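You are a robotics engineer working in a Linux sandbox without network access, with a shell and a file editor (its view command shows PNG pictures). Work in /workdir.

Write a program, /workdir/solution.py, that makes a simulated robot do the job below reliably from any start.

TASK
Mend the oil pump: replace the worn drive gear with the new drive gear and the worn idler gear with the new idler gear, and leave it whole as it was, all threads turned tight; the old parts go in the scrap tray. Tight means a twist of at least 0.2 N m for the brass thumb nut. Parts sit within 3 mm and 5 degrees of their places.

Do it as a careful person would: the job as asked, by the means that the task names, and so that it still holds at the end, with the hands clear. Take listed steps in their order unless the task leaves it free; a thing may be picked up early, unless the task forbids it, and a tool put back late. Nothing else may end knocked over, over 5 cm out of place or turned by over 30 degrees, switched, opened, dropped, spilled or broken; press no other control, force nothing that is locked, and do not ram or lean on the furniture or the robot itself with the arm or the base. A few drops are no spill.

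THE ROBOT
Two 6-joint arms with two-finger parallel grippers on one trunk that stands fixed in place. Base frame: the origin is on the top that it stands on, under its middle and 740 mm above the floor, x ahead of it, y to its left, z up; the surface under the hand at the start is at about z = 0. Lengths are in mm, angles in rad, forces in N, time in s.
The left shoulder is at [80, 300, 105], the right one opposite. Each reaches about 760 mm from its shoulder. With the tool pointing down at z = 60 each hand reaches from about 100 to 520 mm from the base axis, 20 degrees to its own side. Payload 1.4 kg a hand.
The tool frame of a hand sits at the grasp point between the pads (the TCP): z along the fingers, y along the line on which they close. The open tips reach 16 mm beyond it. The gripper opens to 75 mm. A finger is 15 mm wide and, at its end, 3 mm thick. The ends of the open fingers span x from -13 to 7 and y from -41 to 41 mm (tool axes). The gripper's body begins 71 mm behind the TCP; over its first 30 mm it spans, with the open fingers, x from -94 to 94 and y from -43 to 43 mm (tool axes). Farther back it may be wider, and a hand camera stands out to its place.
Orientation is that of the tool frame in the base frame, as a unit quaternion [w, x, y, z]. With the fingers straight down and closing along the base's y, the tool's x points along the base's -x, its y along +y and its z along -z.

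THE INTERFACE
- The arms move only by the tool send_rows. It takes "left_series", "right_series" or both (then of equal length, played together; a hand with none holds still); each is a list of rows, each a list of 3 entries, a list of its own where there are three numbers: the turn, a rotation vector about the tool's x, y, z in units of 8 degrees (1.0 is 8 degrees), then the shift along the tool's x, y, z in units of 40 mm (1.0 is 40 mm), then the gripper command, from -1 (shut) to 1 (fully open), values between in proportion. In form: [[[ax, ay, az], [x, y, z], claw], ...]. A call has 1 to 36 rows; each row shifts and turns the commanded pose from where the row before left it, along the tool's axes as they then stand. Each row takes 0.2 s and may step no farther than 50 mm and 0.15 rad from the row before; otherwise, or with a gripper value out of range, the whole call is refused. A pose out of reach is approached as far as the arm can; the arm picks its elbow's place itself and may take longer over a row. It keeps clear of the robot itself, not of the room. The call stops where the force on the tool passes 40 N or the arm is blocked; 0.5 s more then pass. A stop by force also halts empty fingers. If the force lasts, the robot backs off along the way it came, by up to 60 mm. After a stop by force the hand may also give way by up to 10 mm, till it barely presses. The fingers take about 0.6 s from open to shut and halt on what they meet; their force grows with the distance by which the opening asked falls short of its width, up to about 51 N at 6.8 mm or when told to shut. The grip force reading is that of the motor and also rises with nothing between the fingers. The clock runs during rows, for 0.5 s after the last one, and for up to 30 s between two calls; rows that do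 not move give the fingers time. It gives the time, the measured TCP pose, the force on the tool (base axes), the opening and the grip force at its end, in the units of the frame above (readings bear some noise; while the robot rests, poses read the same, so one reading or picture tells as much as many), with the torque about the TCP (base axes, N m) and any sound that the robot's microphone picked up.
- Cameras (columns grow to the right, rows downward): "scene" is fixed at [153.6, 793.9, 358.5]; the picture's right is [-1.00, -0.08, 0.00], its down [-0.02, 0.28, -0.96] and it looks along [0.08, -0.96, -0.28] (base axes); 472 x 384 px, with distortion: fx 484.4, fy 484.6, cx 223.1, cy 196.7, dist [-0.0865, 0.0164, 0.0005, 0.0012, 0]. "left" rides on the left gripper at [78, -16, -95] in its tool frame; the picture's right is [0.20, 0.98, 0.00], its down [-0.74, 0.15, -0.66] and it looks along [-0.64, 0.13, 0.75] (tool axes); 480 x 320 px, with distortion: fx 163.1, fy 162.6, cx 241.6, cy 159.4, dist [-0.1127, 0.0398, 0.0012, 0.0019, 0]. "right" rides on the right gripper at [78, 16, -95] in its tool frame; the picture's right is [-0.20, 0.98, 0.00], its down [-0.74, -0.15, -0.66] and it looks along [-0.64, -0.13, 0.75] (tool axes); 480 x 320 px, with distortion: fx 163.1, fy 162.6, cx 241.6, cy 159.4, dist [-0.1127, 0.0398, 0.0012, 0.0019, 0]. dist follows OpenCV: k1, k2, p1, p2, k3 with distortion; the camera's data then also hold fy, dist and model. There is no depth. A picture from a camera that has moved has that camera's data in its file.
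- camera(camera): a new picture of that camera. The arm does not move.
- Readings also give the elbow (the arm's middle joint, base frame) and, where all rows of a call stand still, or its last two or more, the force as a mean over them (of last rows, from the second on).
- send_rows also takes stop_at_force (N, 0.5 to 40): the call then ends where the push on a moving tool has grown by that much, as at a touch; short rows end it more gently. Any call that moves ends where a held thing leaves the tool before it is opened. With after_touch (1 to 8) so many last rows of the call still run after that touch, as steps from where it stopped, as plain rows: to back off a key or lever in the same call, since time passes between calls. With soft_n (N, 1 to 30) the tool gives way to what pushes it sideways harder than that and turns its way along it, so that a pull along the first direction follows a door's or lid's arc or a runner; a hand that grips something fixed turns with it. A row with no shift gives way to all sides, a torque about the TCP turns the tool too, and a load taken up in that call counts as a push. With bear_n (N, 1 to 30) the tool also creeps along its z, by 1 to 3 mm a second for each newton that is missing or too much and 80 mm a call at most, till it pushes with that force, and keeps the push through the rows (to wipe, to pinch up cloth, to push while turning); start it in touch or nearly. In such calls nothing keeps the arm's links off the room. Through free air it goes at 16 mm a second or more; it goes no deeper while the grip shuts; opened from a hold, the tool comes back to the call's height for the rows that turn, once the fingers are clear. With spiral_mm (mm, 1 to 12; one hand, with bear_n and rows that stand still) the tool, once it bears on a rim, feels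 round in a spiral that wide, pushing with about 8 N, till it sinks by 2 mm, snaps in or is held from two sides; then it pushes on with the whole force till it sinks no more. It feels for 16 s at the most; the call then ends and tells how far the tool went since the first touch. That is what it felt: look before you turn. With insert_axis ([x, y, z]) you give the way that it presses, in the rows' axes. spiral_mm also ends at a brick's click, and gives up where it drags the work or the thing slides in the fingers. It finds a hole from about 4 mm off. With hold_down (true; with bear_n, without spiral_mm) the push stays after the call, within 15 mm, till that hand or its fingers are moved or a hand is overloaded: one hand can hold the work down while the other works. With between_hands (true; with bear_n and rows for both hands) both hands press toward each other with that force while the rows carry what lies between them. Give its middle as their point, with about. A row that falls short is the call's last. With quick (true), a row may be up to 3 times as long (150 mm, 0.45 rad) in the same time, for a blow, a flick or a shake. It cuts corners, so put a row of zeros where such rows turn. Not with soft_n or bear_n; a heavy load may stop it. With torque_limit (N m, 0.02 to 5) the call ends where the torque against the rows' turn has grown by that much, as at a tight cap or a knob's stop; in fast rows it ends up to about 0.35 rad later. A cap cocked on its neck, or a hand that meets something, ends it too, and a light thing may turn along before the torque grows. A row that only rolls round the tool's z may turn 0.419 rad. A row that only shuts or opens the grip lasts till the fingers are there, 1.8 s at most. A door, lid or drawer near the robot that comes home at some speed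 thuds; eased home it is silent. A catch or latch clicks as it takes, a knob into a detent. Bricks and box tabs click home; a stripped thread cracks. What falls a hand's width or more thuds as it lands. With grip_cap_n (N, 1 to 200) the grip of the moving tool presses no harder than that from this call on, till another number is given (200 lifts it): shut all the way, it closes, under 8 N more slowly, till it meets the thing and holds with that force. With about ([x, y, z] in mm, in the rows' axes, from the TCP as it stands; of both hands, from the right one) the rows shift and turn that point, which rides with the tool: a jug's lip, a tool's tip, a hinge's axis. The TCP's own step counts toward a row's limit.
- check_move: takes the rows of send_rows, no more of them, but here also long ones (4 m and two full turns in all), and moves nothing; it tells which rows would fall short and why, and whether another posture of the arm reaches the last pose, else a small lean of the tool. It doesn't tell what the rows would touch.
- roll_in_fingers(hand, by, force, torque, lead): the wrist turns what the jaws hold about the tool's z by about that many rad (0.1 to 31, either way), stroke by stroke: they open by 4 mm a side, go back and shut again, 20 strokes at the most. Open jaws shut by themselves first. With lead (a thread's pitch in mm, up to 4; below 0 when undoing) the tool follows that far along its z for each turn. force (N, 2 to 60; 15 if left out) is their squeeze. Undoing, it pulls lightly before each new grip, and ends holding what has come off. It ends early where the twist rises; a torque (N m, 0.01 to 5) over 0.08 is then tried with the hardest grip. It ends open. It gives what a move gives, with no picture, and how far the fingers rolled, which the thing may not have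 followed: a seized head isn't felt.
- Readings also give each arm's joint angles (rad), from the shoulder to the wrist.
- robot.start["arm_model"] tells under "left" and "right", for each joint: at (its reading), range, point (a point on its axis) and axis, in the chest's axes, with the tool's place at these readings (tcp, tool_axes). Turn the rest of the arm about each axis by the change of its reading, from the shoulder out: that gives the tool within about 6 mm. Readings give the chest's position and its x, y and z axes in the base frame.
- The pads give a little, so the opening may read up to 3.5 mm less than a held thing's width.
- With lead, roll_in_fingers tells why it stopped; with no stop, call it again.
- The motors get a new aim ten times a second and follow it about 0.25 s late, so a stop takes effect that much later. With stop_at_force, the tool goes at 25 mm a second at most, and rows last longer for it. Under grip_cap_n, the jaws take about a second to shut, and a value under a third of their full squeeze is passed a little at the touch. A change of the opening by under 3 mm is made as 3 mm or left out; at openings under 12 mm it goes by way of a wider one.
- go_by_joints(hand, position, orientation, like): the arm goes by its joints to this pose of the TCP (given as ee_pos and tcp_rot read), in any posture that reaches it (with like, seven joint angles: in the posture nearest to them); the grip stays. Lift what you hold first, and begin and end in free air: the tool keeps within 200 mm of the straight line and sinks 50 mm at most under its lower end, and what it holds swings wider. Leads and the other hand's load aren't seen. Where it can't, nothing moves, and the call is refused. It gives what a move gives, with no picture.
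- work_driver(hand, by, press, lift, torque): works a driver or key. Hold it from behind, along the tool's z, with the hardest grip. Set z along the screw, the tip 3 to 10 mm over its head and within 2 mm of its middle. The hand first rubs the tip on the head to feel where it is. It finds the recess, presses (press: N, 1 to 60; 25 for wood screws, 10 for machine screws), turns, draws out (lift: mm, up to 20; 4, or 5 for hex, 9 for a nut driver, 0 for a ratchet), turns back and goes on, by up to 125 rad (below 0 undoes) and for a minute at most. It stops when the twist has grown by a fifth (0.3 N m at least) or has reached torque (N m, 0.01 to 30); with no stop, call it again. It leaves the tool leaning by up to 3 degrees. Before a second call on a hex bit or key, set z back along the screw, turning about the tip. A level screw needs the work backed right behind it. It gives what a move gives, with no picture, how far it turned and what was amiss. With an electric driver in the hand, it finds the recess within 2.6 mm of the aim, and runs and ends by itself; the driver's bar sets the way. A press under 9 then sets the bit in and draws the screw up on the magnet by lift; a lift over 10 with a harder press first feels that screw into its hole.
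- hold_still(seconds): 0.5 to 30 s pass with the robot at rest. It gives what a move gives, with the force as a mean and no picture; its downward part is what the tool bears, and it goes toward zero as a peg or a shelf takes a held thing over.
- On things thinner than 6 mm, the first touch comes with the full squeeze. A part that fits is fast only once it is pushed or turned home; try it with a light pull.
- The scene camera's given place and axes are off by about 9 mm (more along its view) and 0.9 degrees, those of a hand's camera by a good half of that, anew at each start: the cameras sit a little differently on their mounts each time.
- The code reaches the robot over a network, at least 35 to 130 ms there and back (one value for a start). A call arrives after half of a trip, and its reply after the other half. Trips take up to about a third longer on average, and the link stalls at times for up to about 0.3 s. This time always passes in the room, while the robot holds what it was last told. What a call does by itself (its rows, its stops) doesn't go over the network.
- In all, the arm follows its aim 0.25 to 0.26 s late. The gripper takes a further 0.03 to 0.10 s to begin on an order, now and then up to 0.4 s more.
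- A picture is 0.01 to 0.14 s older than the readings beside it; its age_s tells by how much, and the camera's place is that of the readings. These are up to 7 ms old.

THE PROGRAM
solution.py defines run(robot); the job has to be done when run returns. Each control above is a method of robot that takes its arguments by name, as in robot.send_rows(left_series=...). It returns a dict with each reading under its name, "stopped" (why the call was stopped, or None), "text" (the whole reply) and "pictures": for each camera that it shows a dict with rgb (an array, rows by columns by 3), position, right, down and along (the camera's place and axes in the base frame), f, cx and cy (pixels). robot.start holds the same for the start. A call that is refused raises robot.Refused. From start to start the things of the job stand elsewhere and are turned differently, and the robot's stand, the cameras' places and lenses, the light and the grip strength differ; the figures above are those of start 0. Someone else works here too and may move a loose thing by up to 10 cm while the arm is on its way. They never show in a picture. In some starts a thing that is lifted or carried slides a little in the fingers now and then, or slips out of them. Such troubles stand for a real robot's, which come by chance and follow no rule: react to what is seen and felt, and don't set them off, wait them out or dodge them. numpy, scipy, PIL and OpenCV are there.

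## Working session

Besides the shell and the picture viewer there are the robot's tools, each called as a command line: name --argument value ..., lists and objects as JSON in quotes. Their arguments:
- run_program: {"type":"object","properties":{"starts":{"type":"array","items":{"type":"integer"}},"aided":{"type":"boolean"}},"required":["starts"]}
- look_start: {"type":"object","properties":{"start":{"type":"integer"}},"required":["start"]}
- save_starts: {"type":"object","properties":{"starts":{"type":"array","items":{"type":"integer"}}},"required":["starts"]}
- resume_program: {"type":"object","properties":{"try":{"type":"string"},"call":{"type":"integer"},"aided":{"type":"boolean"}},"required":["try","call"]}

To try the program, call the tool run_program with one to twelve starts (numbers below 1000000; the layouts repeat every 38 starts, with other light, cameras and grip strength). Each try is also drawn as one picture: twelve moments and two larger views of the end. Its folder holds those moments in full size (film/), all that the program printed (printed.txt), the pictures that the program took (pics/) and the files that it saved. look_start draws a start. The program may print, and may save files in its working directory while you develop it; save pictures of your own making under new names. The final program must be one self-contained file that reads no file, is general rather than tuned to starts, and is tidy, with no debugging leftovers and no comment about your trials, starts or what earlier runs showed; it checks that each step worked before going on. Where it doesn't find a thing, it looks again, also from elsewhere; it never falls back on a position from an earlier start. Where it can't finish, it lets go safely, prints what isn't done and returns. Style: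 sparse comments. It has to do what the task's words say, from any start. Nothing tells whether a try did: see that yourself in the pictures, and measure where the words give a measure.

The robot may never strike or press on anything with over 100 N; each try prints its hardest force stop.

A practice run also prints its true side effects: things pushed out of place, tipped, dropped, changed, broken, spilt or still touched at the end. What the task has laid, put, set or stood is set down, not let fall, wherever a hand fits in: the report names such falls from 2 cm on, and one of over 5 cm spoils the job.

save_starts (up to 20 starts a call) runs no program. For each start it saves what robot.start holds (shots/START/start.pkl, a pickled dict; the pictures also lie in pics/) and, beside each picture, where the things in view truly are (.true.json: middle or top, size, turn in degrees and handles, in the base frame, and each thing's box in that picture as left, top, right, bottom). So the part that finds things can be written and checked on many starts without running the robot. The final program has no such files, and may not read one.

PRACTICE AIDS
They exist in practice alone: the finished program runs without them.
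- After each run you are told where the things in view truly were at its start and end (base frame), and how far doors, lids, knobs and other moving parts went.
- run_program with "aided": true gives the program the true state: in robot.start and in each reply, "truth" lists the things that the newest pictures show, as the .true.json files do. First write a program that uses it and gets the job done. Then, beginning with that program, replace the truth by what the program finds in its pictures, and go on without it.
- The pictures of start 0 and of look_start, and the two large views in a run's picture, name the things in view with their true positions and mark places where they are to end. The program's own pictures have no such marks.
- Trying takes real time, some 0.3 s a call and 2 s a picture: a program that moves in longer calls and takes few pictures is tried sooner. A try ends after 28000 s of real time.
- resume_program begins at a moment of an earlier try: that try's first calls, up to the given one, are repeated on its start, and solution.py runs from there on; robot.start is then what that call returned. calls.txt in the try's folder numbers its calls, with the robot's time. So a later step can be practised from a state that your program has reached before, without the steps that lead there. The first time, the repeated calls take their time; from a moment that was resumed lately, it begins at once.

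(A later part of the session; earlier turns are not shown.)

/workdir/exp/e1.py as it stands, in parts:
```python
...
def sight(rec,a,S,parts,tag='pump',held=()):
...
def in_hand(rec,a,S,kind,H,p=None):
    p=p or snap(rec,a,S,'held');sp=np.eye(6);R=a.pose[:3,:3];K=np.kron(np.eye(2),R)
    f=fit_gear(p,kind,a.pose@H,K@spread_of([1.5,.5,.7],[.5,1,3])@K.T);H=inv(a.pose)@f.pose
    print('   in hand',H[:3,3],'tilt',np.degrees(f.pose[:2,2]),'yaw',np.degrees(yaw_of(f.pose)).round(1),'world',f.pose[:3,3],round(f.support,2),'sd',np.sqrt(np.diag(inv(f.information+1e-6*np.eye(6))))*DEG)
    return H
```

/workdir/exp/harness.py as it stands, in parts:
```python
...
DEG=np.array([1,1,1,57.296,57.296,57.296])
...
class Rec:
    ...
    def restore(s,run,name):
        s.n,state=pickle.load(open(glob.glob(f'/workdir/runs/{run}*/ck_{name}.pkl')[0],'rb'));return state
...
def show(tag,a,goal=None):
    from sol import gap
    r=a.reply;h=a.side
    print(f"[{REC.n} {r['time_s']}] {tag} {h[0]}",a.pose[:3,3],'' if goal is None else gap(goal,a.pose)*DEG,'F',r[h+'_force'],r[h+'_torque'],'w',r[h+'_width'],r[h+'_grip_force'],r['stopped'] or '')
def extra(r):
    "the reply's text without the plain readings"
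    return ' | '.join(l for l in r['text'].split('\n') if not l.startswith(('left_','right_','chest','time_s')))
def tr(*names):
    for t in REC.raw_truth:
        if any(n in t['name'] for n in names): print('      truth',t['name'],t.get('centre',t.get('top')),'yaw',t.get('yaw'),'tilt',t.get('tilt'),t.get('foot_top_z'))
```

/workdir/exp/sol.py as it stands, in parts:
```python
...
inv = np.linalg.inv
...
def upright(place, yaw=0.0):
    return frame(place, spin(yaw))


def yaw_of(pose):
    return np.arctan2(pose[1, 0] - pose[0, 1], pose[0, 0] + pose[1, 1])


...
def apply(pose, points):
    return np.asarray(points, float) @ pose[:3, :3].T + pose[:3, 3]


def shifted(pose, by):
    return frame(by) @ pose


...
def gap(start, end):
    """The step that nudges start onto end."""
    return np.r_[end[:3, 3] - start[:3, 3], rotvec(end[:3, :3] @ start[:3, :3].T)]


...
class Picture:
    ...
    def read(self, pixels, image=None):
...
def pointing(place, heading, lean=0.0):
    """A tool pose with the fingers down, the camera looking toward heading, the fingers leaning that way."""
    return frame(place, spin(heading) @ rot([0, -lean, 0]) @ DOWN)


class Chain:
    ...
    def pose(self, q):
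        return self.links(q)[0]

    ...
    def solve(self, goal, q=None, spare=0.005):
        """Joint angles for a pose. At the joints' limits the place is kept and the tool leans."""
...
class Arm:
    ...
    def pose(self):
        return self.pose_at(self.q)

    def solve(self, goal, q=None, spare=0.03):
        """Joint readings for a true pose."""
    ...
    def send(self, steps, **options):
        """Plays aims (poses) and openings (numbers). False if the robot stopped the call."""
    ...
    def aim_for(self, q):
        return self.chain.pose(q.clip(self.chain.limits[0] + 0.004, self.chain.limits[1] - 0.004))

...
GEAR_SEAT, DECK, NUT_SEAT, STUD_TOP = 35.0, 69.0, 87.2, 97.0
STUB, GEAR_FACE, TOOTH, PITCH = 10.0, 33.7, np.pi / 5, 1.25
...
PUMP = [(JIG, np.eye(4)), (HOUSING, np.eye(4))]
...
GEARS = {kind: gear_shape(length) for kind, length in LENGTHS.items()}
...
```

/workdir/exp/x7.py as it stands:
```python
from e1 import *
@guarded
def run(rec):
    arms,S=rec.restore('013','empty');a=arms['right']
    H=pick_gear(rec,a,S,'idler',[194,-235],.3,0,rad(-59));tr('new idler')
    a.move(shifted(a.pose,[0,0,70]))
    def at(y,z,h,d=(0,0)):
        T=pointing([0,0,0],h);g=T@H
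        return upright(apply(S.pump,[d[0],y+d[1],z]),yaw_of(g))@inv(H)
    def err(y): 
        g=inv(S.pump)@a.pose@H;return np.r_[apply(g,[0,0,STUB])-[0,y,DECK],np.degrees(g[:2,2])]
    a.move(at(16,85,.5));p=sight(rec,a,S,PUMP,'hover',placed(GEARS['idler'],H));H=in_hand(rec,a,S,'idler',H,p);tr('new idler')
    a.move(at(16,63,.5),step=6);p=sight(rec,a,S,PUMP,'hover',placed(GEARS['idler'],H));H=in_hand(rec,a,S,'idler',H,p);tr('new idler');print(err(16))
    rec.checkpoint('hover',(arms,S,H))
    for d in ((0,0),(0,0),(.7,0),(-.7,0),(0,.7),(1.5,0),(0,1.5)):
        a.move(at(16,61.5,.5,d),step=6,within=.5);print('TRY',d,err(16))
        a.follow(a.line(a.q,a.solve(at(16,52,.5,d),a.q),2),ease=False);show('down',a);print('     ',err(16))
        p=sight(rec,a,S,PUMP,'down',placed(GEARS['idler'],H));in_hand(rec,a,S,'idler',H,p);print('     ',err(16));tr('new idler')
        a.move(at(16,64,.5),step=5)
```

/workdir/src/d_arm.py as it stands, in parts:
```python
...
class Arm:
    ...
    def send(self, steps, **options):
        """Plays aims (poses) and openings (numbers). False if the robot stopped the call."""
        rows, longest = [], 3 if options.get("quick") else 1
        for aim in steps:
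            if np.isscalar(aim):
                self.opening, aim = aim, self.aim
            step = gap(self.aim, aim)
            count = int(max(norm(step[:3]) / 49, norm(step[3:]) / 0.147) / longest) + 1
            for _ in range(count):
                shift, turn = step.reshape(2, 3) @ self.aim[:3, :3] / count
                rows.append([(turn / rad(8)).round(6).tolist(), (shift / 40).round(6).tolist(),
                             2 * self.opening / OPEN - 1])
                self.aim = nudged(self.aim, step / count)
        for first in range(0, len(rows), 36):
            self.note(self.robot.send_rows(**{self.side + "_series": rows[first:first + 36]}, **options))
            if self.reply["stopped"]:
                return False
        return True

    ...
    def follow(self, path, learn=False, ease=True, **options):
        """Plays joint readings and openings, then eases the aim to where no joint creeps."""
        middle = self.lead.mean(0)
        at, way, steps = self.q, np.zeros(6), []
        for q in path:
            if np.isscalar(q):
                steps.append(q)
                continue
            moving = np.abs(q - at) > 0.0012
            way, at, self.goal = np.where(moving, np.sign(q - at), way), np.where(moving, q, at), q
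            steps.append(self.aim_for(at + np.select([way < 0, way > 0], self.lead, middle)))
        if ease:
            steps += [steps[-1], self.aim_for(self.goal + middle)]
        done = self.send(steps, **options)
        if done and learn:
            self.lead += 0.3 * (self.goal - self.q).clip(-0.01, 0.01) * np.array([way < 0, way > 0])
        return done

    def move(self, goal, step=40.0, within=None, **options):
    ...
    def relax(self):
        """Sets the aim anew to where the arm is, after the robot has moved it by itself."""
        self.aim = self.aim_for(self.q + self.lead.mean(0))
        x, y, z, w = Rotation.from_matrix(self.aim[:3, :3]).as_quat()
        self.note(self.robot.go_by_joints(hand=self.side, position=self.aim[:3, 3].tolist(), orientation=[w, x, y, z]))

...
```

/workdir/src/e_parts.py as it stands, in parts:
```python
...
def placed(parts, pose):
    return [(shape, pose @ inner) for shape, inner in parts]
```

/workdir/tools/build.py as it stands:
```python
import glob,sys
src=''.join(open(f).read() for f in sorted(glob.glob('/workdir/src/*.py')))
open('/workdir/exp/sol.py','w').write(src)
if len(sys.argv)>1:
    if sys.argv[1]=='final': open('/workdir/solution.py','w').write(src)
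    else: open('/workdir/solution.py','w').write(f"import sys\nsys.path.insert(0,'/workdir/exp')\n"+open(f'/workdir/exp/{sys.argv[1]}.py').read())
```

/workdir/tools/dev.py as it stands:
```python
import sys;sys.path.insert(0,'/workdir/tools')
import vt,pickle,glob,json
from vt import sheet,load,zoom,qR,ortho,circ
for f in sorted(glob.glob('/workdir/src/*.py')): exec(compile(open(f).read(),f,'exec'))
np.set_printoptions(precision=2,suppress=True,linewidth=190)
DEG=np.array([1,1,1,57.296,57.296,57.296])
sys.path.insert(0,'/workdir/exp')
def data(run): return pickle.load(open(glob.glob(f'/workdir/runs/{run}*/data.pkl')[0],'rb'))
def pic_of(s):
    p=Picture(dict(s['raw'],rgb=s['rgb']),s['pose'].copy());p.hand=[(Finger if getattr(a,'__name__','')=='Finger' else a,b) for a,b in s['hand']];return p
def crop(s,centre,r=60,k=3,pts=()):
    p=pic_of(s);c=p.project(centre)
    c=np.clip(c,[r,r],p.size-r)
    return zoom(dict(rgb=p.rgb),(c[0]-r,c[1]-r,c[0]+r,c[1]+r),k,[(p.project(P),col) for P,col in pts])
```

```bash
cd /workdir && cat runs/014_start0/printed.txt | head -40; cat > /tmp/a.py <<'E'
exec(open('/workdir/tools/dev.py').read())
from harness import extra
for run in ('013','014'):
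    L=data(run)['log']
    print(run,len(L))
    for n,name,k,r in (L[-22:] if run=='013' else L[:24]):
        if name=='camera': print(n,'camera');continue
        rows=k.get('right_series',[])
        print(n,name,len(rows),r['time_s'],r['right_ee_pos'],r['right_joint angles'],r['right_force'],r['right_width'],r['stopped'],'|',extra(r)[:400])
E
python3 /tmp/a.py
```

```text
   gear [ 192.76 -236.     -0.44] [ -0.    -0.   -58.92] 0.76
   gear [ 192.73 -236.08   -0.32] [  0.     0.05 -58.73] 0.74
   gear [ 192.66 -235.75   -0.87] [  0.04   0.03 -58.69] 0.82
   before [ 2.03  0.83 53.91]
[340 504.5] grip r [ 205.6  -235.19   51.75]  F [-1.2, 0.2, -0.6] [-0.02, -0.05, -0.04] w 0.0 38.7 
   in hand [ 3.14 -0.07 54.22] tilt [10.22  0.5 ] yaw -58.5 world [ 201.78 -235.18   25.32] 0.17 sd [1.29 1.22 5.33 2.17 2.39 2.03]
      truth new idler gear [191.0, -235.0, 25.0] yaw -56.0 tilt 0 [0.0, 49.0]
   sight hover [-3.72 -1.05  0.1  -0.61  0.39  0.33] exp [1.17 0.87 0.77 0.2  0.22 0.21] 0.89 468
   in hand [ 3.4   0.08 54.27] tilt [19.36  1.33] yaw -61.1 world [ 218.67 -220.87   25.46] 0.1 sd [1.62 1.53 4.97 2.86 2.62 1.63]
      truth new idler gear [191.0, -235.0, 25.0] yaw -56.0 tilt 0 [0.0, 49.0]
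   sight hover [-1.19 -2.99 -0.57 -0.63  0.1   0.13] exp [0.71 0.51 0.49 0.14 0.16 0.15] 0.88 371
   in hand [ 4.38  0.26 54.4 ] tilt [25.11  1.31] yaw -71.6 world [ 189.58 -248.48   22.4 ] 0.23 sd [1.56 0.86 4.09 1.37 1.74 0.98]
      truth new idler gear [191.0, -235.0, 25.0] yaw -56.0 tilt 0 [0.0, 49.0]
[ -77.56 -164.02  -37.61   25.11    1.29]
CHECKPOINT hover call 347
TRY (0, 0) [ -87.75 -173.28  -40.33   26.78    2.15]
[356 531.0] down r [ 268.92 -179.06   60.67]  F [-2.9, -1.9, -0.4] [0.01, 0.04, -0.07] w 0.0 39.0 
      [-26.33 -98.4  -46.44  12.15   1.57]
   sight down [-1.24  1.91  0.63  0.12  0.04  0.18] exp [0.83 0.68 0.56 0.14 0.18 0.17] 0.93 422
   in hand [ 4.66  0.44 54.49] tilt [12.15  2.03] yaw -57.0 world [ 242.41 -185.65   12.57] 0.17 sd [1.42 0.73 4.7  1.4  2.63 0.87]
      [ -26.54 -101.19  -46.72   12.31    1.93]
      truth new idler gear [191.0, -235.0, 25.0] yaw -56.0 tilt 0 [0.0, 49.0]
TRY (0, 0) [ -31.   -101.8   -33.99   12.71    1.97]
[365 560.2] down r [ 260.69 -184.3    65.28]  F [-2.4, -4.5, 0.0] [0.09, -0.07, -0.04] w 0.0 39.2 
      [ -36.12 -105.08  -40.63   14.41    4.33]
   sight down [-0.53  0.35  0.18 -0.12  0.13 -0.07] exp [0.46 0.42 0.35 0.11 0.12 0.12] 0.93 399
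   in hand [ 4.25  0.48 54.43] tilt [14.12  4.69] yaw -59.5 world [ 233.11 -189.81   18.51] 0.12 sd [1.75 1.82 6.71 2.94 2.38 2.59]
      [ -35.92 -105.17  -40.76   14.33    4.32]
      truth new idler gear [191.0, -235.0, 25.0] yaw -56.0 tilt 0 [0.0, 49.0]
TRY (0.7, 0) [ -31.44 -102.18  -31.49   13.23    2.24]
[374 588.9] down r [ 260.45 -185.16   64.67]  F [-3.4, -5.4, -0.3] [0.22, -0.01, -0.12] w 0.0 38.7 
      [ -36.63 -106.36  -41.05   14.74    4.84]
   sight down [-0.48 -0.1  -0.04 -0.08  0.08 -0.05] exp [0.28 0.29 0.25 0.09 0.09 0.09] 0.92 397
   in hand [ 3.77  0.65 54.42] tilt [14.67  5.6 ] yaw -60.5 world [ 232.5  -190.61   17.96] 0.11 sd [2.48 1.45 6.74 2.14 3.2  2.4 ]
      [ -36.81 -106.18  -41.14   14.68    4.8 ]
      truth new idler gear [191.0, -235.0, 25.0] yaw -56.0 tilt 0 [0.0, 49.0]
TRY (-0.7, 0) [ -33.73 -103.8   -31.58   13.67    3.32]
[383 617.6] down r [ 261.2  -186.01   64.26]  F [-2.3, -6.6, -1.2] [0.16, 0.03, -0.02] w 0.0 38.6 
      [ -35.48 -108.08  -41.59   14.19    5.96]
   sight down [-0.28  0.12  0.15 -0.03  0.03 -0.02] exp [0.33 0.31 0.26 0.09 0.1  0.09] 0.94 399
013 94
302 camera
303 send_rows 9 459.2 [251.0, -100.1, 129.4] [0.693, 0.141, 0.0, 1.66, 1.342, 1.545, 0.682] [0.1, -0.1, 0.1] 75.0 None | right joints allow a turn about the tool's z of: [1.396, -2.967]
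304 camera
305 send_rows 4 460.7 [282.0, -101.1, 117.2] [0.579, 0.387, 0.0, 1.449, 1.478, 1.443, 0.569] [0.5, -0.6, -1.0] 75.0 None | right joints allow a turn about the tool's z of: [1.396, -2.793]
306 camera
307 send_rows 8 463.0 [291.6, -86.7, 121.0] [0.691, 0.447, 0.0, 1.321, 1.492, 1.52, 0.187] [1.3, 0.1, 0.0] 75.0 None | right joints allow a turn about the tool's z of: [1.92, -2.269]
308 camera
309 send_rows 15 466.7 [257.9, -83.3, 126.1] [0.665, 0.061, 0.0, 1.765, 1.326, 1.543, 1.655] [1.7, 0.8, -0.1] 75.0 None | right joints allow a turn about the tool's z of: [0.349, -3.84]
310 camera
311 send_rows 11 469.6 [185.8, -200.1, 133.0] [0.51, -0.272, 0.0, 2.033, 1.398, 1.545, 0.51] [-0.2, 0.0, -0.2] 75.0 None | right joints allow a turn about the tool's z of: [1.571, -2.793]
312 send_rows 4 471.0 [185.1, -233.2, 82.5] [0.358, -0.314, 0.0, 2.264, 1.218, 1.548, 0.351] [1.4, -0.2, 0.2] 75.0 None | right joints allow a turn about the tool's z of: [1.571, -2.618]
313 camera
314 send_rows 12 474.1 [204.7, -219.4, 75.4] [0.552, -0.211, 0.0, 2.213, 1.157, 1.548, -0.253] [0.3, -0.3, 0.2] 75.0 None | right joints allow a turn about the tool's z of: [2.618, -1.92]
315 camera
316 send_rows 17 478.2 [172.2, -206.8, 73.1] [0.358, -0.487, 0.0, 2.403, 1.227, 1.541, 1.353] [-0.4, 0.1, 0.3] 75.0 None | right joints allow a turn about the tool's z of: [0.349, -3.665]
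317 camera
318 send_rows 14 481.6 [150.0, -232.5, 61.2] [0.642, -0.759, 0.0, 2.536, 1.127, 1.721, 0.616] [0.5, -0.5, 0.8] 75.0 None | right joints allow a turn about the tool's z of: [0.0, -0.349]
319 camera
320 send_rows 7 482.7 [147.5, -230.7, 57.4] [0.754, -0.792, 0.0, 2.562, 1.124, 1.799, 0.723] [1.0, -1.6, 1.4] 75.0 None | right hand out of reach, approached as far as the arm can: row 2 (row 2: the arm would meet the robot's body; short by 16.0 mm and 0.052 rad) | right joints allow a turn about the tool's z of: [0.0, -0.175]
321 camera
322 send_rows 8 485.0 [220.7, -232.0, 130.7] [0.262, -0.028, 0.0, 1.894, 1.489, 1.497, 0.276] [-0.6, 0.2, -0.5] 75.0 None | right joints allow a turn about the tool's z of: [1.047, -1.745]
323 camera
014 89
324 send_rows 6 486.9 [220.4, -234.0, 129.5] [0.312, -0.012, 0.0, 1.883, 1.492, 1.496, 0.024] [-0.4, 1.3, 0.7] 75.0 None | right joints allow a turn about the tool's z of: [1.396, -1.571]
325 send_rows 1 487.9 [220.5, -234.3, 129.5] [0.311, -0.012, 0.0, 1.883, 1.492, 1.496, 0.024] [-0.5, 0.5, -0.7] 50.0 None | right joints allow a turn about the tool's z of: [1.396, -1.571]
326 send_rows 5 489.4 [212.4, -234.6, 92.2] [0.319, -0.014, 0.0, 2.039, 1.347, 1.496, 0.038] [-0.4, 0.1, -1.5] 50.0 None | right joints allow a turn about the tool's z of: [2.094, -2.269]
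327 camera
328 send_rows 7 491.5 [208.1, -234.7, 73.9] [0.325, -0.023, 0.0, 2.117, 1.267, 1.496, 0.045] [-0.1, -0.8, -0.8] 50.0 None | right joints allow a turn about the tool's z of: [2.094, -2.269]
329 send_rows 3 492.7 [208.0, -234.3, 73.0] [0.328, -0.028, 0.0, 2.124, 1.258, 1.496, 0.049] [-1.2, 0.0, 0.5] 50.0 None | right joints allow a turn about the tool's z of: [2.094, -2.269]
330 send_rows 3 493.9 [208.3, -234.2, 72.9] [0.328, -0.028, 0.0, 2.124, 1.257, 1.496, 0.051] [-0.7, 0.4, -0.5] 50.0 None | right joints allow a turn about the tool's z of: [2.094, -2.269]
331 send_rows 3 495.1 [208.5, -234.2, 72.8] [0.326, -0.028, 0.0, 2.124, 1.255, 1.496, 0.049] [-0.6, 0.2, -1.1] 50.0 None | right joints allow a turn about the tool's z of: [2.094, -2.269]
332 send_rows 3 496.3 [208.5, -234.2, 72.9] [0.326, -0.028, 0.0, 2.124, 1.255, 1.496, 0.049] [-1.6, 0.1, -0.9] 50.0 None | right joints allow a turn about the tool's z of: [2.094, -2.269]
333 camera
334 send_rows 7 498.4 [203.0, -234.3, 54.9] [0.335, -0.017, 0.0, 2.19, 1.185, 1.494, 0.052] [0.0, 1.2, -1.3] 50.0 None | right joints allow a turn about the tool's z of: [2.094, -2.269]
335 send_rows 3 499.6 [203.2, -233.9, 54.5] [0.337, -0.023, 0.0, 2.196, 1.178, 1.496, 0.056] [-1.9, -0.1, -0.5] 50.0 None | right joints allow a turn about the tool's z of: [2.094, -2.269]
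336 send_rows 3 500.8 [203.4, -233.4, 54.3] [0.339, -0.023, 0.0, 2.196, 1.176, 1.496, 0.058] [-1.8, -0.9, -0.8] 50.0 None | right joints allow a turn about the tool's z of: [2.094, -2.269]
337 send_rows 3 502.0 [203.7, -233.9, 54.3] [0.335, -0.023, 0.0, 2.196, 1.176, 1.494, 0.058] [-0.7, 0.1, -0.9] 49.8 None | right joints allow a turn about the tool's z of: [2.094, -2.269]
338 send_rows 3 503.2 [203.6, -233.9, 53.8] [0.335, -0.024, 0.0, 2.199, 1.173, 1.496, 0.059] [-0.7, -0.3, -0.9] 49.8 None | right joints allow a turn about the tool's z of: [2.094, -2.269]
339 camera
340 send_rows 1 504.5 [203.6, -233.8, 53.9] [0.335, -0.023, 0.0, 2.197, 1.175, 1.494, 0.056] [-1.2, 0.2, -0.6] 0.0 None | right joints allow a turn about the tool's z of: [2.094, -2.269]
341 send_rows 7 506.5 [223.1, -231.9, 77.0] [0.288, 0.183, 0.0, 1.96, 1.384, 1.464, 0.024] [-0.6, 0.5, 0.5] 0.0 None | right joints allow a turn about the tool's z of: [2.094, -2.094]
342 camera
343 send_rows 5 507.4 [245.8, -231.8, 92.4] [0.25, 0.272, 0.0, 1.806, 1.482, 1.456, 0.026] [-2.4, -0.7, -0.8] 0.0 None | right hand out of reach, approached as far as the arm can: row 1 (row 1: joint 4 at its end (1 is at the shoulder); short by 11.0 mm and 0.035 rad) | right joints allow a turn about the tool's z of: [0.698, -0.524]
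344 send_rows 8 508.4 [246.3, -218.5, 73.6] [0.288, 0.431, 0.0, 1.754, 1.513, 1.429, 0.037] [-2.5, -1.0, -0.3] 0.0 None | right hand out of reach, approached as far as the arm can: row 2 (row 2: joint 4 at its end (1 is at the shoulder); short by 27.0 mm and 0.105 rad) | right joints allow a turn about the tool's z of: [1.047, -0.524]
345 camera
346 send_rows 30 509.5 [223.3, -249.4, 67.2] [0.168, 0.431, 0.0, 1.871, 1.515, 1.443, 0.037] [0.6, -0.3, 0.2] 0.0 None | right hand out of reach, approached as far as the arm can: row 2 (row 2: joint 4 at its end (1 is at the shoulder); short by 24.0 mm and 0.087 rad) | right joints allow a turn about the tool's z of: [0.524, -0.349]
347 camera
```

```bash
cd /workdir && python3 - <<'E'
import re
s=open('src/d_arm.py').read()
s=s.replace('''            if self.reply["stopped"]:
                return False
''','''            if self.reply["stopped"] or "out of reach" in self.reply["text"]:
                reply = self.reply
                self.relax()
                self.reply = reply
                return False
''')
s=s.replace('''            self.lead += 0.3 * (self.goal - self.q).clip(-0.01, 0.01) * np.array([way < 0, way > 0])''','''            far = np.abs(self.q - begin) > 0.05
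            self.lead += 0.15 * (self.goal - self.q).clip(-0.006, 0.006) * np.array([way < 0, way > 0]) * far''')
s=s.replace('''        at, way, steps = self.q, np.zeros(6), []
''','''        begin, at, way, steps = self.q, self.q, np.zeros(6), []
''')
open('src/d_arm.py','w').write(s)
s=open('exp/x7.py').read()
s=s.replace("a=arms['right']\n","a=arms['right'];print(a.lead*1e3);a.lead=np.array([-a.DRAG,a.DRAG]);a.relax()\n")
s=s.replace("    a.move(shifted(a.pose,[0,0,70]))","    assert a.width>8\n    a.move(shifted(a.pose,[0,0,70]))")
open('exp/x7.py','w').write(s)
E
python3 tools/build.py x7
```

```text
(no output)
```

resume_program --try "013" --call 323 --aided true

```text
refused: try: one of 004_start0, 005_start0, 006_start10, 007_start0, 008_start0, 009_start0, 010_start0, 011_start0, 012_start0, 013_start0, 014_start0
```

resume_program --try "013_start0" --call 323 --aided true

```text
start 0: the program ran to its end; ended at 571 s after 77 calls; force stops 0; side effects: pump idler gear is still touched; picture: runs/015_start0/film.png
truly, at the start (base frame, mm): new drive gear middle [261.0, 268.0, 34.0], turned -5.0 degrees; new idler gear middle [192.0, -234.0, 25.0], turned -59.0 degrees; pump cover middle [270.0, -100.0, 79.0], turned -90.0 degrees; brass thumb nut middle [270.0, -38.0, 95.0], turned -90.0 degrees; brass thumb nut middle [270.0, -162.0, 95.0], turned -90.0 degrees; worn drive gear middle [270.0, -84.0, 69.0], turned -90.0 degrees; scrap tray middle [203.0, -424.0, 15.0], turned -101.0 degrees; leaflet middle [521.0, -12.0, 133.0], turned -102.0 degrees
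truly, at the end (base frame, mm): new drive gear middle [261.0, 268.0, 34.0], turned -5.0 degrees; new idler gear middle [272.0, -81.0, 86.0], turned -48.0 degrees; pump cover middle [180.0, 20.0, 9.0], turned -90.0 degrees; brass thumb nut middle [331.0, -320.0, 8.0], turned -91.0 degrees; brass thumb nut middle [326.0, -261.0, 8.0], turned -48.0 degrees; worn drive gear middle [233.0, -421.0, 38.0], turned -136.0 degrees; worn idler gear middle [174.0, -421.0, 29.0], turned -117.0 degrees; leaflet middle [521.0, -12.0, 133.0], turned -102.0 degrees; scrap tray middle [203.0, -424.0, 15.0], turned -101.0 degrees
 [-0.04, 0.03, -0.01] w 10.9 50.7 
      [ 0.14  0.82 -8.6  -0.08 -0.03]
   sight down [-0.06  0.14 -0.47 -0.06  0.04  0.09] exp [0.28 0.29 0.25 0.08 0.08 0.08] 0.94 485
   in hand [ 0.22 -0.11 53.32] tilt [-0.01  0.01] yaw -47.7 world [271.8  -83.59  50.51] 0.76 sd [0.68 0.48 1.09 0.81 1.13 0.53]
      [ 0.36  0.62 -8.59 -0.04 -0.02]
      truth new idler gear [270.0, -84.0, 76.0] yaw -47.0 tilt 0 [52.0, 101.0]
TRY (-0.7, 0) [-1.15 -0.65 -0.52  0.22  0.23]
[374 541.9] down r [270.24 -84.37 111.68]  F [1.9, 1.3, 6.5] [-0.11, 0.11, 0.01] w 10.9 51.0 
      [-0.77 -0.05 -0.74 -0.54 -0.46]
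   sight down [ 0.1   0.34 -0.37  0.06  0.02 -0.02] exp [0.37 0.37 0.28 0.08 0.08 0.09] 0.92 487
   in hand [ 0.23 -0.12 53.37] tilt [-0.49 -0.45] yaw -47.7 world [270.33 -84.24  58.01] 0.79 sd [0.61 0.43 0.99 0.75 1.01 0.56]
      [-1.17 -0.1  -1.04 -0.44 -0.43]
      truth new idler gear [268.0, -84.0, 84.0] yaw -47.0 tilt 0 [59.0, 108.0]
TRY (0, 0.7) [ 1.61  1.86  1.28 -0.29 -0.21]
[382 550.9] down r [272.1  -82.2  111.44]  F [1.5, 1.2, 8.7] [0.1, -0.01, -0.01] w 10.9 51.2 
      [ 1.11  2.1  -0.98 -0.55 -0.45]
   sight down [-0.13 -0.12 -0.38 -0.04  0.03  0.03] exp [0.33 0.34 0.27 0.08 0.08 0.08] 0.94 489
   in hand [ 0.09 -0.06 53.41] tilt [-0.74 -0.61] yaw -47.5 world [272.73 -81.9   57.86] 0.84 sd [0.58 0.42 0.96 0.75 0.96 0.55]
      [ 1.13  2.13 -1.15 -0.58 -0.52]
      truth new idler gear [270.0, -82.0, 84.0] yaw -48.0 tilt 0 [59.0, 108.0]
TRY (1.5, 0) [ 2.45  1.44  1.62 -0.27 -0.24]
[390 559.9] down r [273.06 -83.83 102.49]  F [0.2, 0.1, -0.7] [-0.04, 0.05, -0.03] w 10.9 51.0 
      [ 1.68  0.02 -9.93 -0.02  0.17]
   sight down [ 0.51 -0.98 -0.24 -0.04  0.06 -0.11] exp [0.39 0.39 0.3  0.09 0.09 0.09] 0.93 488
   in hand [ 0.28 -0.08 53.27] tilt [0.18 0.13] yaw -47.7 world [272.36 -83.52  48.61] 0.76 sd [0.66 0.47 1.14 0.81 1.03 0.54]
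      [  1.03   0.76 -10.54   0.1    0.11]
      truth new idler gear [270.0, -83.0, 74.0] yaw -47.0 tilt 1 [50.0, 99.0]
TRY (0, 1.5) [ 0.76  2.72  0.42 -0.05  0.04]
[398 569.3] down r [272.86 -82.17 111.73]  F [1.2, 1.0, 6.4] [0.03, 0.01, 0.01] w 10.9 50.8 
      [ 2.16  2.41 -0.68 -0.89 -0.76]
   sight down [ 0.29  0.61  0.13  0.14  0.01 -0.03] exp [0.38 0.38 0.29 0.08 0.08 0.09] 0.94 489
   in hand [ 0.21 -0.06 53.33] tilt [-0.77 -0.7 ] yaw -47.7 world [273.05 -81.9   58.07] 0.83 sd [0.58 0.41 0.96 0.74 0.95 0.55]
      [ 1.53  2.19 -1.01 -0.71 -0.67]
      truth new idler gear [271.0, -82.0, 84.0] yaw -48.0 tilt 1 [59.0, 109.0]
```

```bash
cd /workdir && cat runs/015_start0/printed.txt
```

```text
[[ -6.89 -18.29 -18.06 -29.1  -15.44 -24.7 ]
 [ 13.27  11.11  20.01  30.71  23.69  30.83]]
   gear [ 195.11 -235.63   -1.  ] [ -0.01  -0.05 -59.04] 0.78
   gear [ 194.82 -235.47   -1.51] [  0.02  -0.04 -58.86] 0.72
   gear [ 194.38 -235.06   -1.85] [  0.02  -0.04 -58.8 ] 0.77
   before [ 0.34 -0.22 53.22]
[337 499.6] grip r [ 194.62 -234.76   51.79]  F [-0.4, -0.9, -0.8] [-0.01, -0.01, -0.01] w 10.9 50.4 
   in hand [ 0.04 -0.24 53.58] tilt [-0.45 -0.41] yaw -58.4 world [ 196.54 -234.16   15.31] 0.82 sd [0.55 0.36 0.94 0.7  0.97 0.55]
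      truth new idler gear [195.0, -233.0, 42.0] yaw -59.0 tilt 1 [17.0, 67.0]
   sight hover [-0.69 -1.    0.42 -0.07  0.26 -0.05] exp [1.16 1.15 0.71 0.19 0.19 0.21] 0.94 525
   in hand [ 0.06 -0.14 53.51] tilt [-0.26 -0.52] yaw -47.0 world [273.11 -80.74  80.6 ] 0.87 sd [0.55 0.35 0.91 0.68 0.98 0.52]
      truth new idler gear [271.0, -81.0, 106.0] yaw -47.0 tilt 0 [82.0, 131.0]
   sight hover [ 0.24  0.92  0.18  0.08 -0.03  0.  ] exp [0.61 0.61 0.46 0.12 0.13 0.13] 0.94 488
   in hand [ 0.15 -0.07 53.42] tilt [0.7  0.69] yaw -47.4 world [268.37 -86.57  58.57] 0.76 sd [0.65 0.48 1.09 0.85 1.05 0.56]
      truth new idler gear [267.0, -86.0, 84.0] yaw -47.0 tilt 1 [60.0, 109.0]
[-3.01 -2.35 -0.44  0.7   0.69]
CHECKPOINT hover call 344
TRY (0, 0) [-0.38 -0.26 -0.16  0.23  0.16]
[350 514.5] down r [271.95 -83.64 105.29]  F [2.2, 1.8, -0.8] [-0.03, 0.05, 0.02] w 10.9 51.5 
      [ 0.55  0.25 -7.12 -0.06  0.04]
   sight down [ 0.19  0.78 -0.42  0.08 -0.04 -0.04] exp [0.44 0.45 0.35 0.1  0.1  0.11] 0.93 489
   in hand [ 0.16 -0.08 53.28] tilt [-0.05  0.11] yaw -47.4 world [271.48 -84.38  51.75] 0.74 sd [0.76 0.5  1.09 0.86 1.18 0.54]
      [ 0.   -0.22 -7.39  0.02  0.11]
      truth new idler gear [269.0, -84.0, 78.0] yaw -47.0 tilt 0 [53.0, 102.0]
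TRY (0, 0) [ 0.96  0.16  0.59 -0.05  0.06]
[358 523.5] down r [271.79 -84.28 102.96]  F [2.0, 1.7, 0.4] [-0.06, 0.0, -0.01] w 10.9 50.8 
      [ 0.41 -0.31 -9.46 -0.05 -0.02]
   sight down [ 0.11  0.14 -0.    0.09  0.1  -0.08] exp [0.33 0.34 0.29 0.09 0.09 0.09] 0.92 492
   in hand [ 0.28 -0.11 53.27] tilt [0.11 0.07] yaw -47.8 world [271.38 -84.5   49.39] 0.74 sd [0.68 0.46 1.12 0.81 1.04 0.55]
      [-0.01 -0.27 -9.77  0.06  0.03]
      truth new idler gear [269.0, -84.0, 75.0] yaw -47.0 tilt 0 [50.0, 100.0]
TRY (0.7, 0) [ 1.49  1.23  1.76 -0.15 -0.17]
[366 532.7] down r [271.51 -83.16 103.82]  F [0.4, 1.2, -0.4] [-0.04, 0.03, -0.01] w 10.9 50.7 
      [ 0.14  0.82 -8.6  -0.08 -0.03]
   sight down [-0.06  0.14 -0.47 -0.06  0.04  0.09] exp [0.28 0.29 0.25 0.08 0.08 0.08] 0.94 485
   in hand [ 0.22 -0.11 53.32] tilt [-0.01  0.01] yaw -47.7 world [271.8  -83.59  50.51] 0.76 sd [0.68 0.48 1.09 0.81 1.13 0.53]
      [ 0.36  0.62 -8.59 -0.04 -0.02]
      truth new idler gear [270.0, -84.0, 76.0] yaw -47.0 tilt 0 [52.0, 101.0]
TRY (-0.7, 0) [-1.15 -0.65 -0.52  0.22  0.23]
[374 541.9] down r [270.24 -84.37 111.68]  F [1.9, 1.3, 6.5] [-0.11, 0.11, 0.01] w 10.9 51.0 
      [-0.77 -0.05 -0.74 -0.54 -0.46]
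   sight down [ 0.1   0.34 -0.37  0.06  0.02 -0.02] exp [0.37 0.37 0.28 0.08 0.08 0.09] 0.92 487
   in hand [ 0.23 -0.12 53.37] tilt [-0.49 -0.45] yaw -47.7 world [270.33 -84.24  58.01] 0.79 sd [0.61 0.43 0.99 0.75 1.01 0.56]
      [-1.17 -0.1  -1.04 -0.44 -0.43]
      truth new idler gear [268.0, -84.0, 84.0] yaw -47.0 tilt 0 [59.0, 108.0]
TRY (0, 0.7) [ 1.61  1.86  1.28 -0.29 -0.21]
[382 550.9] down r [272.1  -82.2  111.44]  F [1.5, 1.2, 8.7] [0.1, -0.01, -0.01] w 10.9 51.2 
      [ 1.11  2.1  -0.98 -0.55 -0.45]
   sight down [-0.13 -0.12 -0.38 -0.04  0.03  0.03] exp [0.33 0.34 0.27 0.08 0.08 0.08] 0.94 489
   in hand [ 0.09 -0.06 53.41] tilt [-0.74 -0.61] yaw -47.5 world [272.73 -81.9   57.86] 0.84 sd [0.58 0.42 0.96 0.75 0.96 0.55]
      [ 1.13  2.13 -1.15 -0.58 -0.52]
      truth new idler gear [270.0, -82.0, 84.0] yaw -48.0 tilt 0 [59.0, 108.0]
TRY (1.5, 0) [ 2.45  1.44  1.62 -0.27 -0.24]
[390 559.9] down r [273.06 -83.83 102.49]  F [0.2, 0.1, -0.7] [-0.04, 0.05, -0.03] w 10.9 51.0 
      [ 1.68  0.02 -9.93 -0.02  0.17]
   sight down [ 0.51 -0.98 -0.24 -0.04  0.06 -0.11] exp [0.39 0.39 0.3  0.09 0.09 0.09] 0.93 488
   in hand [ 0.28 -0.08 53.27] tilt [0.18 0.13] yaw -47.7 world [272.36 -83.52  48.61] 0.76 sd [0.66 0.47 1.14 0.81 1.03 0.54]
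      [  1.03   0.76 -10.54   0.1    0.11]
      truth new idler gear [270.0, -83.0, 74.0] yaw -47.0 tilt 1 [50.0, 99.0]
TRY (0, 1.5) [ 0.76  2.72  0.42 -0.05  0.04]
[398 569.3] down r [272.86 -82.17 111.73]  F [1.2, 1.0, 6.4] [0.03, 0.01, 0.01] w 10.9 50.8 
      [ 2.16  2.41 -0.68 -0.89 -0.76]
   sight down [ 0.29  0.61  0.13  0.14  0.01 -0.03] exp [0.38 0.38 0.29 0.08 0.08 0.09] 0.94 489
   in hand [ 0.21 -0.06 53.33] tilt [-0.77 -0.7 ] yaw -47.7 world [273.05 -81.9   58.07] 0.83 sd [0.58 0.41 0.96 0.74 0.95 0.55]
      [ 1.53  2.19 -1.01 -0.71 -0.67]
      truth new idler gear [271.0, -82.0, 84.0] yaw -48.0 tilt 1 [59.0, 109.0]
```

```bash
cd /workdir && cat > exp/x8.py <<'E'
from e1 import *
@guarded
def run(rec):
    arms,S,H=rec.restore('015','hover');a=arms['right']
    def at(y,z,h,d=(0,0)):
        T=pointing([0,0,0],h);g=T@H
        return upright(apply(S.pump,[d[0],y+d[1],z]),yaw_of(g))@inv(H)
    def err(y): 
        g=inv(S.pump)@a.pose@H;return np.r_[apply(g,[0,0,STUB])-[0,y,DECK],np.degrees(g[:2,2])]
    for d in ((-1.5,0),(0,1.5),(2.,0),(0,-2),(-2,2),(2,2),(0,0)):
        a.move(at(16,65,.5,d),step=6);a.move(at(16,60.5,.5,d),step=3);print('TRY',d,err(16));t=a.reply['time_s']
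        a.send([a.aim]*3,bear_n=5,spiral_mm=4);show('spiral',a);print('     ',err(16),round(a.reply['time_s']-t,1),extra(a.reply)[:330])
        a.relax()
        p=sight(rec,a,S,PUMP,'down',placed(GEARS['idler'],H));H=in_hand(rec,a,S,'idler',H,p);print('     ',err(16));tr('new idler')
        a.move(shifted(a.pose,[0,0,65-(a.pose@H)[2,3]]),step=5)
E
python3 tools/build.py x8
```

```text
(no output)
```

resume_program --try "015_start0" --call 344 --aided true

```text
start 0: the program ran to its end; ended at 669 s after 43 calls; force stops 0; side effects: pump idler gear is still touched; picture: runs/016_start0/film.png
truly, at the start (base frame, mm): new drive gear middle [261.0, 268.0, 34.0], turned -5.0 degrees; new idler gear middle [192.0, -234.0, 25.0], turned -59.0 degrees; pump cover middle [270.0, -100.0, 79.0], turned -90.0 degrees; brass thumb nut middle [270.0, -38.0, 95.0], turned -90.0 degrees; brass thumb nut middle [270.0, -162.0, 95.0], turned -90.0 degrees; worn drive gear middle [270.0, -84.0, 69.0], turned -90.0 degrees; scrap tray middle [203.0, -424.0, 15.0], turned -101.0 degrees; leaflet middle [521.0, -12.0, 133.0], turned -102.0 degrees
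truly, at the end (base frame, mm): new drive gear middle [261.0, 268.0, 34.0], turned -5.0 degrees; new idler gear middle [271.0, -82.0, 87.0], turned -47.0 degrees; pump cover middle [180.0, 20.0, 9.0], turned -90.0 degrees; brass thumb nut middle [331.0, -320.0, 8.0], turned -91.0 degrees; brass thumb nut middle [326.0, -261.0, 8.0], turned -48.0 degrees; worn drive gear middle [233.0, -421.0, 38.0], turned -136.0 degrees; worn idler gear middle [174.0, -421.0, 29.0], turned -117.0 degrees; leaflet middle [521.0, -12.0, 133.0], turned -102.0 degrees; scrap tray middle [203.0, -424.0, 15.0], turned -101.0 degrees
 10.9 50.5 
      [  1.42   0.28 -25.52  -0.53  -0.32] 19.4 right joints allow a turn about the tool's z of: [1.92, -2.443] | the right tool went since the first touch: [-0.3, 0.6, 0.0]
   sight down [-0.32 -0.07 -0.07 -0.01  0.04 -0.01] exp [0.29 0.3  0.26 0.08 0.08 0.08] 0.94 497
   in hand [ 0.03 -0.09 52.91] tilt [-0.52 -0.3 ] yaw -47.4 world [272.03 -83.62  34.04] 0.6 sd [0.93 0.56 1.25 1.   1.34 0.58]
      [  0.4    0.4  -24.96  -0.52  -0.3 ]
      truth new idler gear [270.0, -84.0, 60.0] yaw -47.0 tilt 0 [35.0, 84.0]
TRY (-2, 2) [-2.86  1.49  0.2   0.11  0.16]
[372 619.1] spiral r [269.94 -81.83 110.81]  F [-1.4, -0.4, 5.1] [-0.05, 0.11, 0.04] w 10.9 50.8 
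      [-1.71  2.33 -1.1  -0.1  -0.51] 17.4 right joints allow a turn about the tool's z of: [1.745, -2.443] | the right tool went since the first touch: [-0.2, 1.0, -0.1]
   sight down [ 0.19  0.11  0.02 -0.02 -0.01 -0.04] exp [0.65 0.65 0.42 0.12 0.12 0.13] 0.92 482
   in hand [-0.04 -0.09 52.84] tilt [-0.04 -0.69] yaw -47.6 world [268.26 -81.33  58.41] 0.82 sd [0.54 0.42 0.97 0.73 0.93 0.54]
      [-3.29  2.62 -0.59 -0.04 -0.69]
      truth new idler gear [266.0, -82.0, 84.0] yaw -48.0 tilt 1 [59.0, 109.0]
TRY (2, 2) [ 1.    2.05 -0.4   0.31  0.29]
[378 641.6] spiral r [275.35 -80.8  110.8 ]  F [-0.7, 0.0, 7.2] [0.07, -0.09, 0.0] w 10.9 51.2 
      [ 3.33  3.62 -1.04  0.33 -0.98] 17.6 right joints allow a turn about the tool's z of: [1.92, -2.443] | the right tool went since the first touch: [0.7, 0.7, -0.1]
   sight down [ 0.32 -0.18 -0.23 -0.01  0.02  0.01] exp [0.43 0.43 0.34 0.09 0.09 0.1 ] 0.93 499
   in hand [-0.21  0.02 52.79] tilt [ 0.44 -1.18] yaw -47.9 world [272.88 -79.67  58.47] 0.84 sd [0.53 0.37 0.9  0.69 0.92 0.5 ]
      [ 1.45  4.21 -0.54  0.44 -1.18]
      truth new idler gear [271.0, -80.0, 84.0] yaw -48.0 tilt 1 [59.0, 109.0]
TRY (0, 0) [-1.13 -0.59 -1.62  0.36  0.31]
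[384 665.4] spiral r [272.51 -83.12  86.63]  F [-2.3, -1.8, 4.5] [0.0, 0.04, 0.04] w 10.9 51.0 
      [  0.87   0.7  -25.16  -0.23  -0.09] 19.1 right joints allow a turn about the tool's z of: [1.745, -2.443] | the right tool went since the first touch: [-0.2, 0.6, 0.0]
   sight down [-0.66  0.08  0.18  0.    0.08  0.04] exp [0.63 0.63 0.44 0.12 0.12 0.13] 0.93 497
   in hand [-0.3  -0.02 52.69] tilt [-0.34 -0.14] yaw -47.6 world [271.9  -83.69  34.12] 0.62 sd [0.94 0.56 1.33 1.01 1.34 0.58]
      [  0.33   0.35 -24.88  -0.34  -0.14]
      truth new idler gear [270.0, -84.0, 60.0] yaw -47.0 tilt 0 [35.0, 84.0]
```

```bash
cd /workdir && cat runs/016_start0/printed.txt | grep -v sight | cut -c1-330 | head -24
```

```text
TRY (-1.5, 0) [-2.09  0.36 -0.79  0.29  0.33]
[348 523.6] spiral r [273.41 -84.44  93.94]  F [0.1, 1.2, 1.6] [-0.07, -0.01, -0.05] w 10.9 51.0 stopped in row 3 (right hand): it sank and bears again, or is held from two sides; the commanded pose is now the measured one
      [  0.68   0.52 -18.45   1.69  -1.37] 14.1 right joints allow a turn about the tool's z of: [1.92, -2.443] | the right tool went since the first touch: [4.3, -0.7, -17.3] | stopped in row 3 (right hand): it sank and bears again, or is held from two sides; the commanded pose is now the measured one
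   in hand [ 0.27 -0.12 53.2 ] tilt [ 1.62 -1.45] yaw -47.7 world [271.85 -83.36  40.98] 0.64 sd [0.89 0.59 1.16 0.97 1.34 0.56]
      [  0.63   0.5  -18.02   1.62  -1.44]
      truth new idler gear [270.0, -84.0, 67.0] yaw -48.0 tilt 2 [41.0, 92.0]
TRY (0, 1.5) [-0.5   0.98 -0.45  0.45  0.21]
[354 547.0] spiral r [271.97 -82.22 110.92]  F [0.6, 2.1, 6.3] [0.07, 0.1, -0.02] w 10.9 50.9 
      [ 1.47  3.09 -1.26 -1.4  -1.97] 17.4 right joints allow a turn about the tool's z of: [1.745, -2.443] | the right tool went since the first touch: [0.4, 1.0, -0.2]
   in hand [ 0.12 -0.04 53.23] tilt [-1.37 -2.04] yaw -47.0 world [272.13 -80.33  57.77] 0.83 sd [0.58 0.39 0.91 0.71 0.96 0.52]
      [ 0.37  3.41 -1.24 -1.37 -2.04]
      truth new idler gear [269.0, -81.0, 84.0] yaw -47.0 tilt 2 [58.0, 109.0]
TRY (2.0, 0) [-0.02 -2.03 -1.69  0.47  0.34]
[360 570.9] spiral r [272.62 -83.92  86.63]  F [-4.0, -1.6, 5.6] [-0.09, -0.03, -0.05] w 10.9 51.5 
      [  0.92   0.24 -25.6    0.11  -0.4 ] 19.2 right joints allow a turn about the tool's z of: [1.92, -2.443] | the right tool went since the first touch: [-0.3, 0.5, -0.1]
   in hand [-0.01 -0.11 53.1 ] tilt [ 0.04 -0.49] yaw -47.2 world [271.98 -83.65  33.9 ] 0.6 sd [0.86 0.55 1.23 0.98 1.34 0.57]
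      [  0.46   0.34 -25.1    0.04  -0.49]
      truth new idler gear [270.0, -84.0, 60.0] yaw -47.0 tilt 0 [35.0, 84.0]
TRY (0, -2) [ 0.15 -1.44 -1.35  0.24  0.17]
[366 596.0] spiral r [272.61 -83.73  86.58]  F [-1.1, -0.8, 4.9] [-0.02, 0.09, -0.04] w 10.9 50.5 
      [  1.42   0.28 -25.52  -0.53  -0.32] 19.4 right joints allow a turn about the tool's z of: [1.92, -2.443] | the right tool went since the first touch: [-0.3, 0.6, 0.0]
   in hand [ 0.03 -0.09 52.91] tilt [-0.52 -0.3 ] yaw -47.4 world [272.03 -83.62  34.04] 0.6 sd [0.93 0.56 1.25 1.   1.34 0.58]
      [  0.4    0.4  -24.96  -0.52  -0.3 ]
      truth new idler gear [270.0, -84.0, 60.0] yaw -47.0 tilt 0 [35.0, 84.0]
```

```bash
cd /workdir && cat > exp/x9.py <<'E'
from e1 import *
@guarded
def run(rec):
    arms,S,H=rec.restore('015','hover');a=arms['right']
    def at(y,z,h,d=(0,0)):
        T=pointing([0,0,0],h);g=T@H
        return upright(apply(S.pump,[d[0],y+d[1],z]),yaw_of(g))@inv(H)
    print(a.lead*1e3)
    G=at(16,72,.5);a.move(shifted(G,[0,0,10]));q=a.solve(G,a.q);up=a.solve(shifted(G,[0,0,10]),q)-q;print('up',up*1e3)
    way=-np.where(np.abs(up)>.002,np.sign(up),1)
    def rep(tag): print(tag,'dq',((a.q-q)*1e3).round(1),'d',gap(G,a.pose)*DEG,a.reply['time_s'])
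    mid=a.lead.mean(0)
    for back,n in ((.015,2),(.015,5),(.03,3)):
        lead=np.where(way>0,a.lead[1],a.lead[0])
        for i in range(5):
            q0=q-way*np.maximum(back,np.abs(up))
            a.send([a.aim_for(q0+np.where(way>0,a.lead[0],a.lead[1]))]*3+[a.aim_for(q0+(q-q0)*s+lead) for s in np.linspace(0,1,n+1)]+[a.aim_for(q+lead)]*2+[a.aim_for(q+mid)])
            rep(f'ilc {back} {n}');lead=lead+(q-a.q)*(1 if i<2 else 0)
        print('lead',lead*1e3)
    for hold in (1,2):
        m=mid.copy()
        for i in range(4):
            d=(a.lead[1]-a.lead[0])/2
            seq=[]
            for k,amp in enumerate(np.linspace(1.6,.7,16 if hold==2 else 30)): seq+=[a.aim_for(q+m+d*amp*(-1)**k*way)]*hold
            a.send(seq+[a.aim_for(q+m)]);rep(f'dither {hold}');m=m+(q-a.q)*(1 if i<2 else 0)
        print('mid',m*1e3)
    # staircase
    lead=np.where(way>0,a.lead[1],a.lead[0])
    for i in range(14):
        a.send([a.aim_for(q+lead+way*(i-4)*.0015)]*2);rep(f'stair {(i-4)*1.5}')
E
python3 tools/build.py x9
```

```text
(no output)
```

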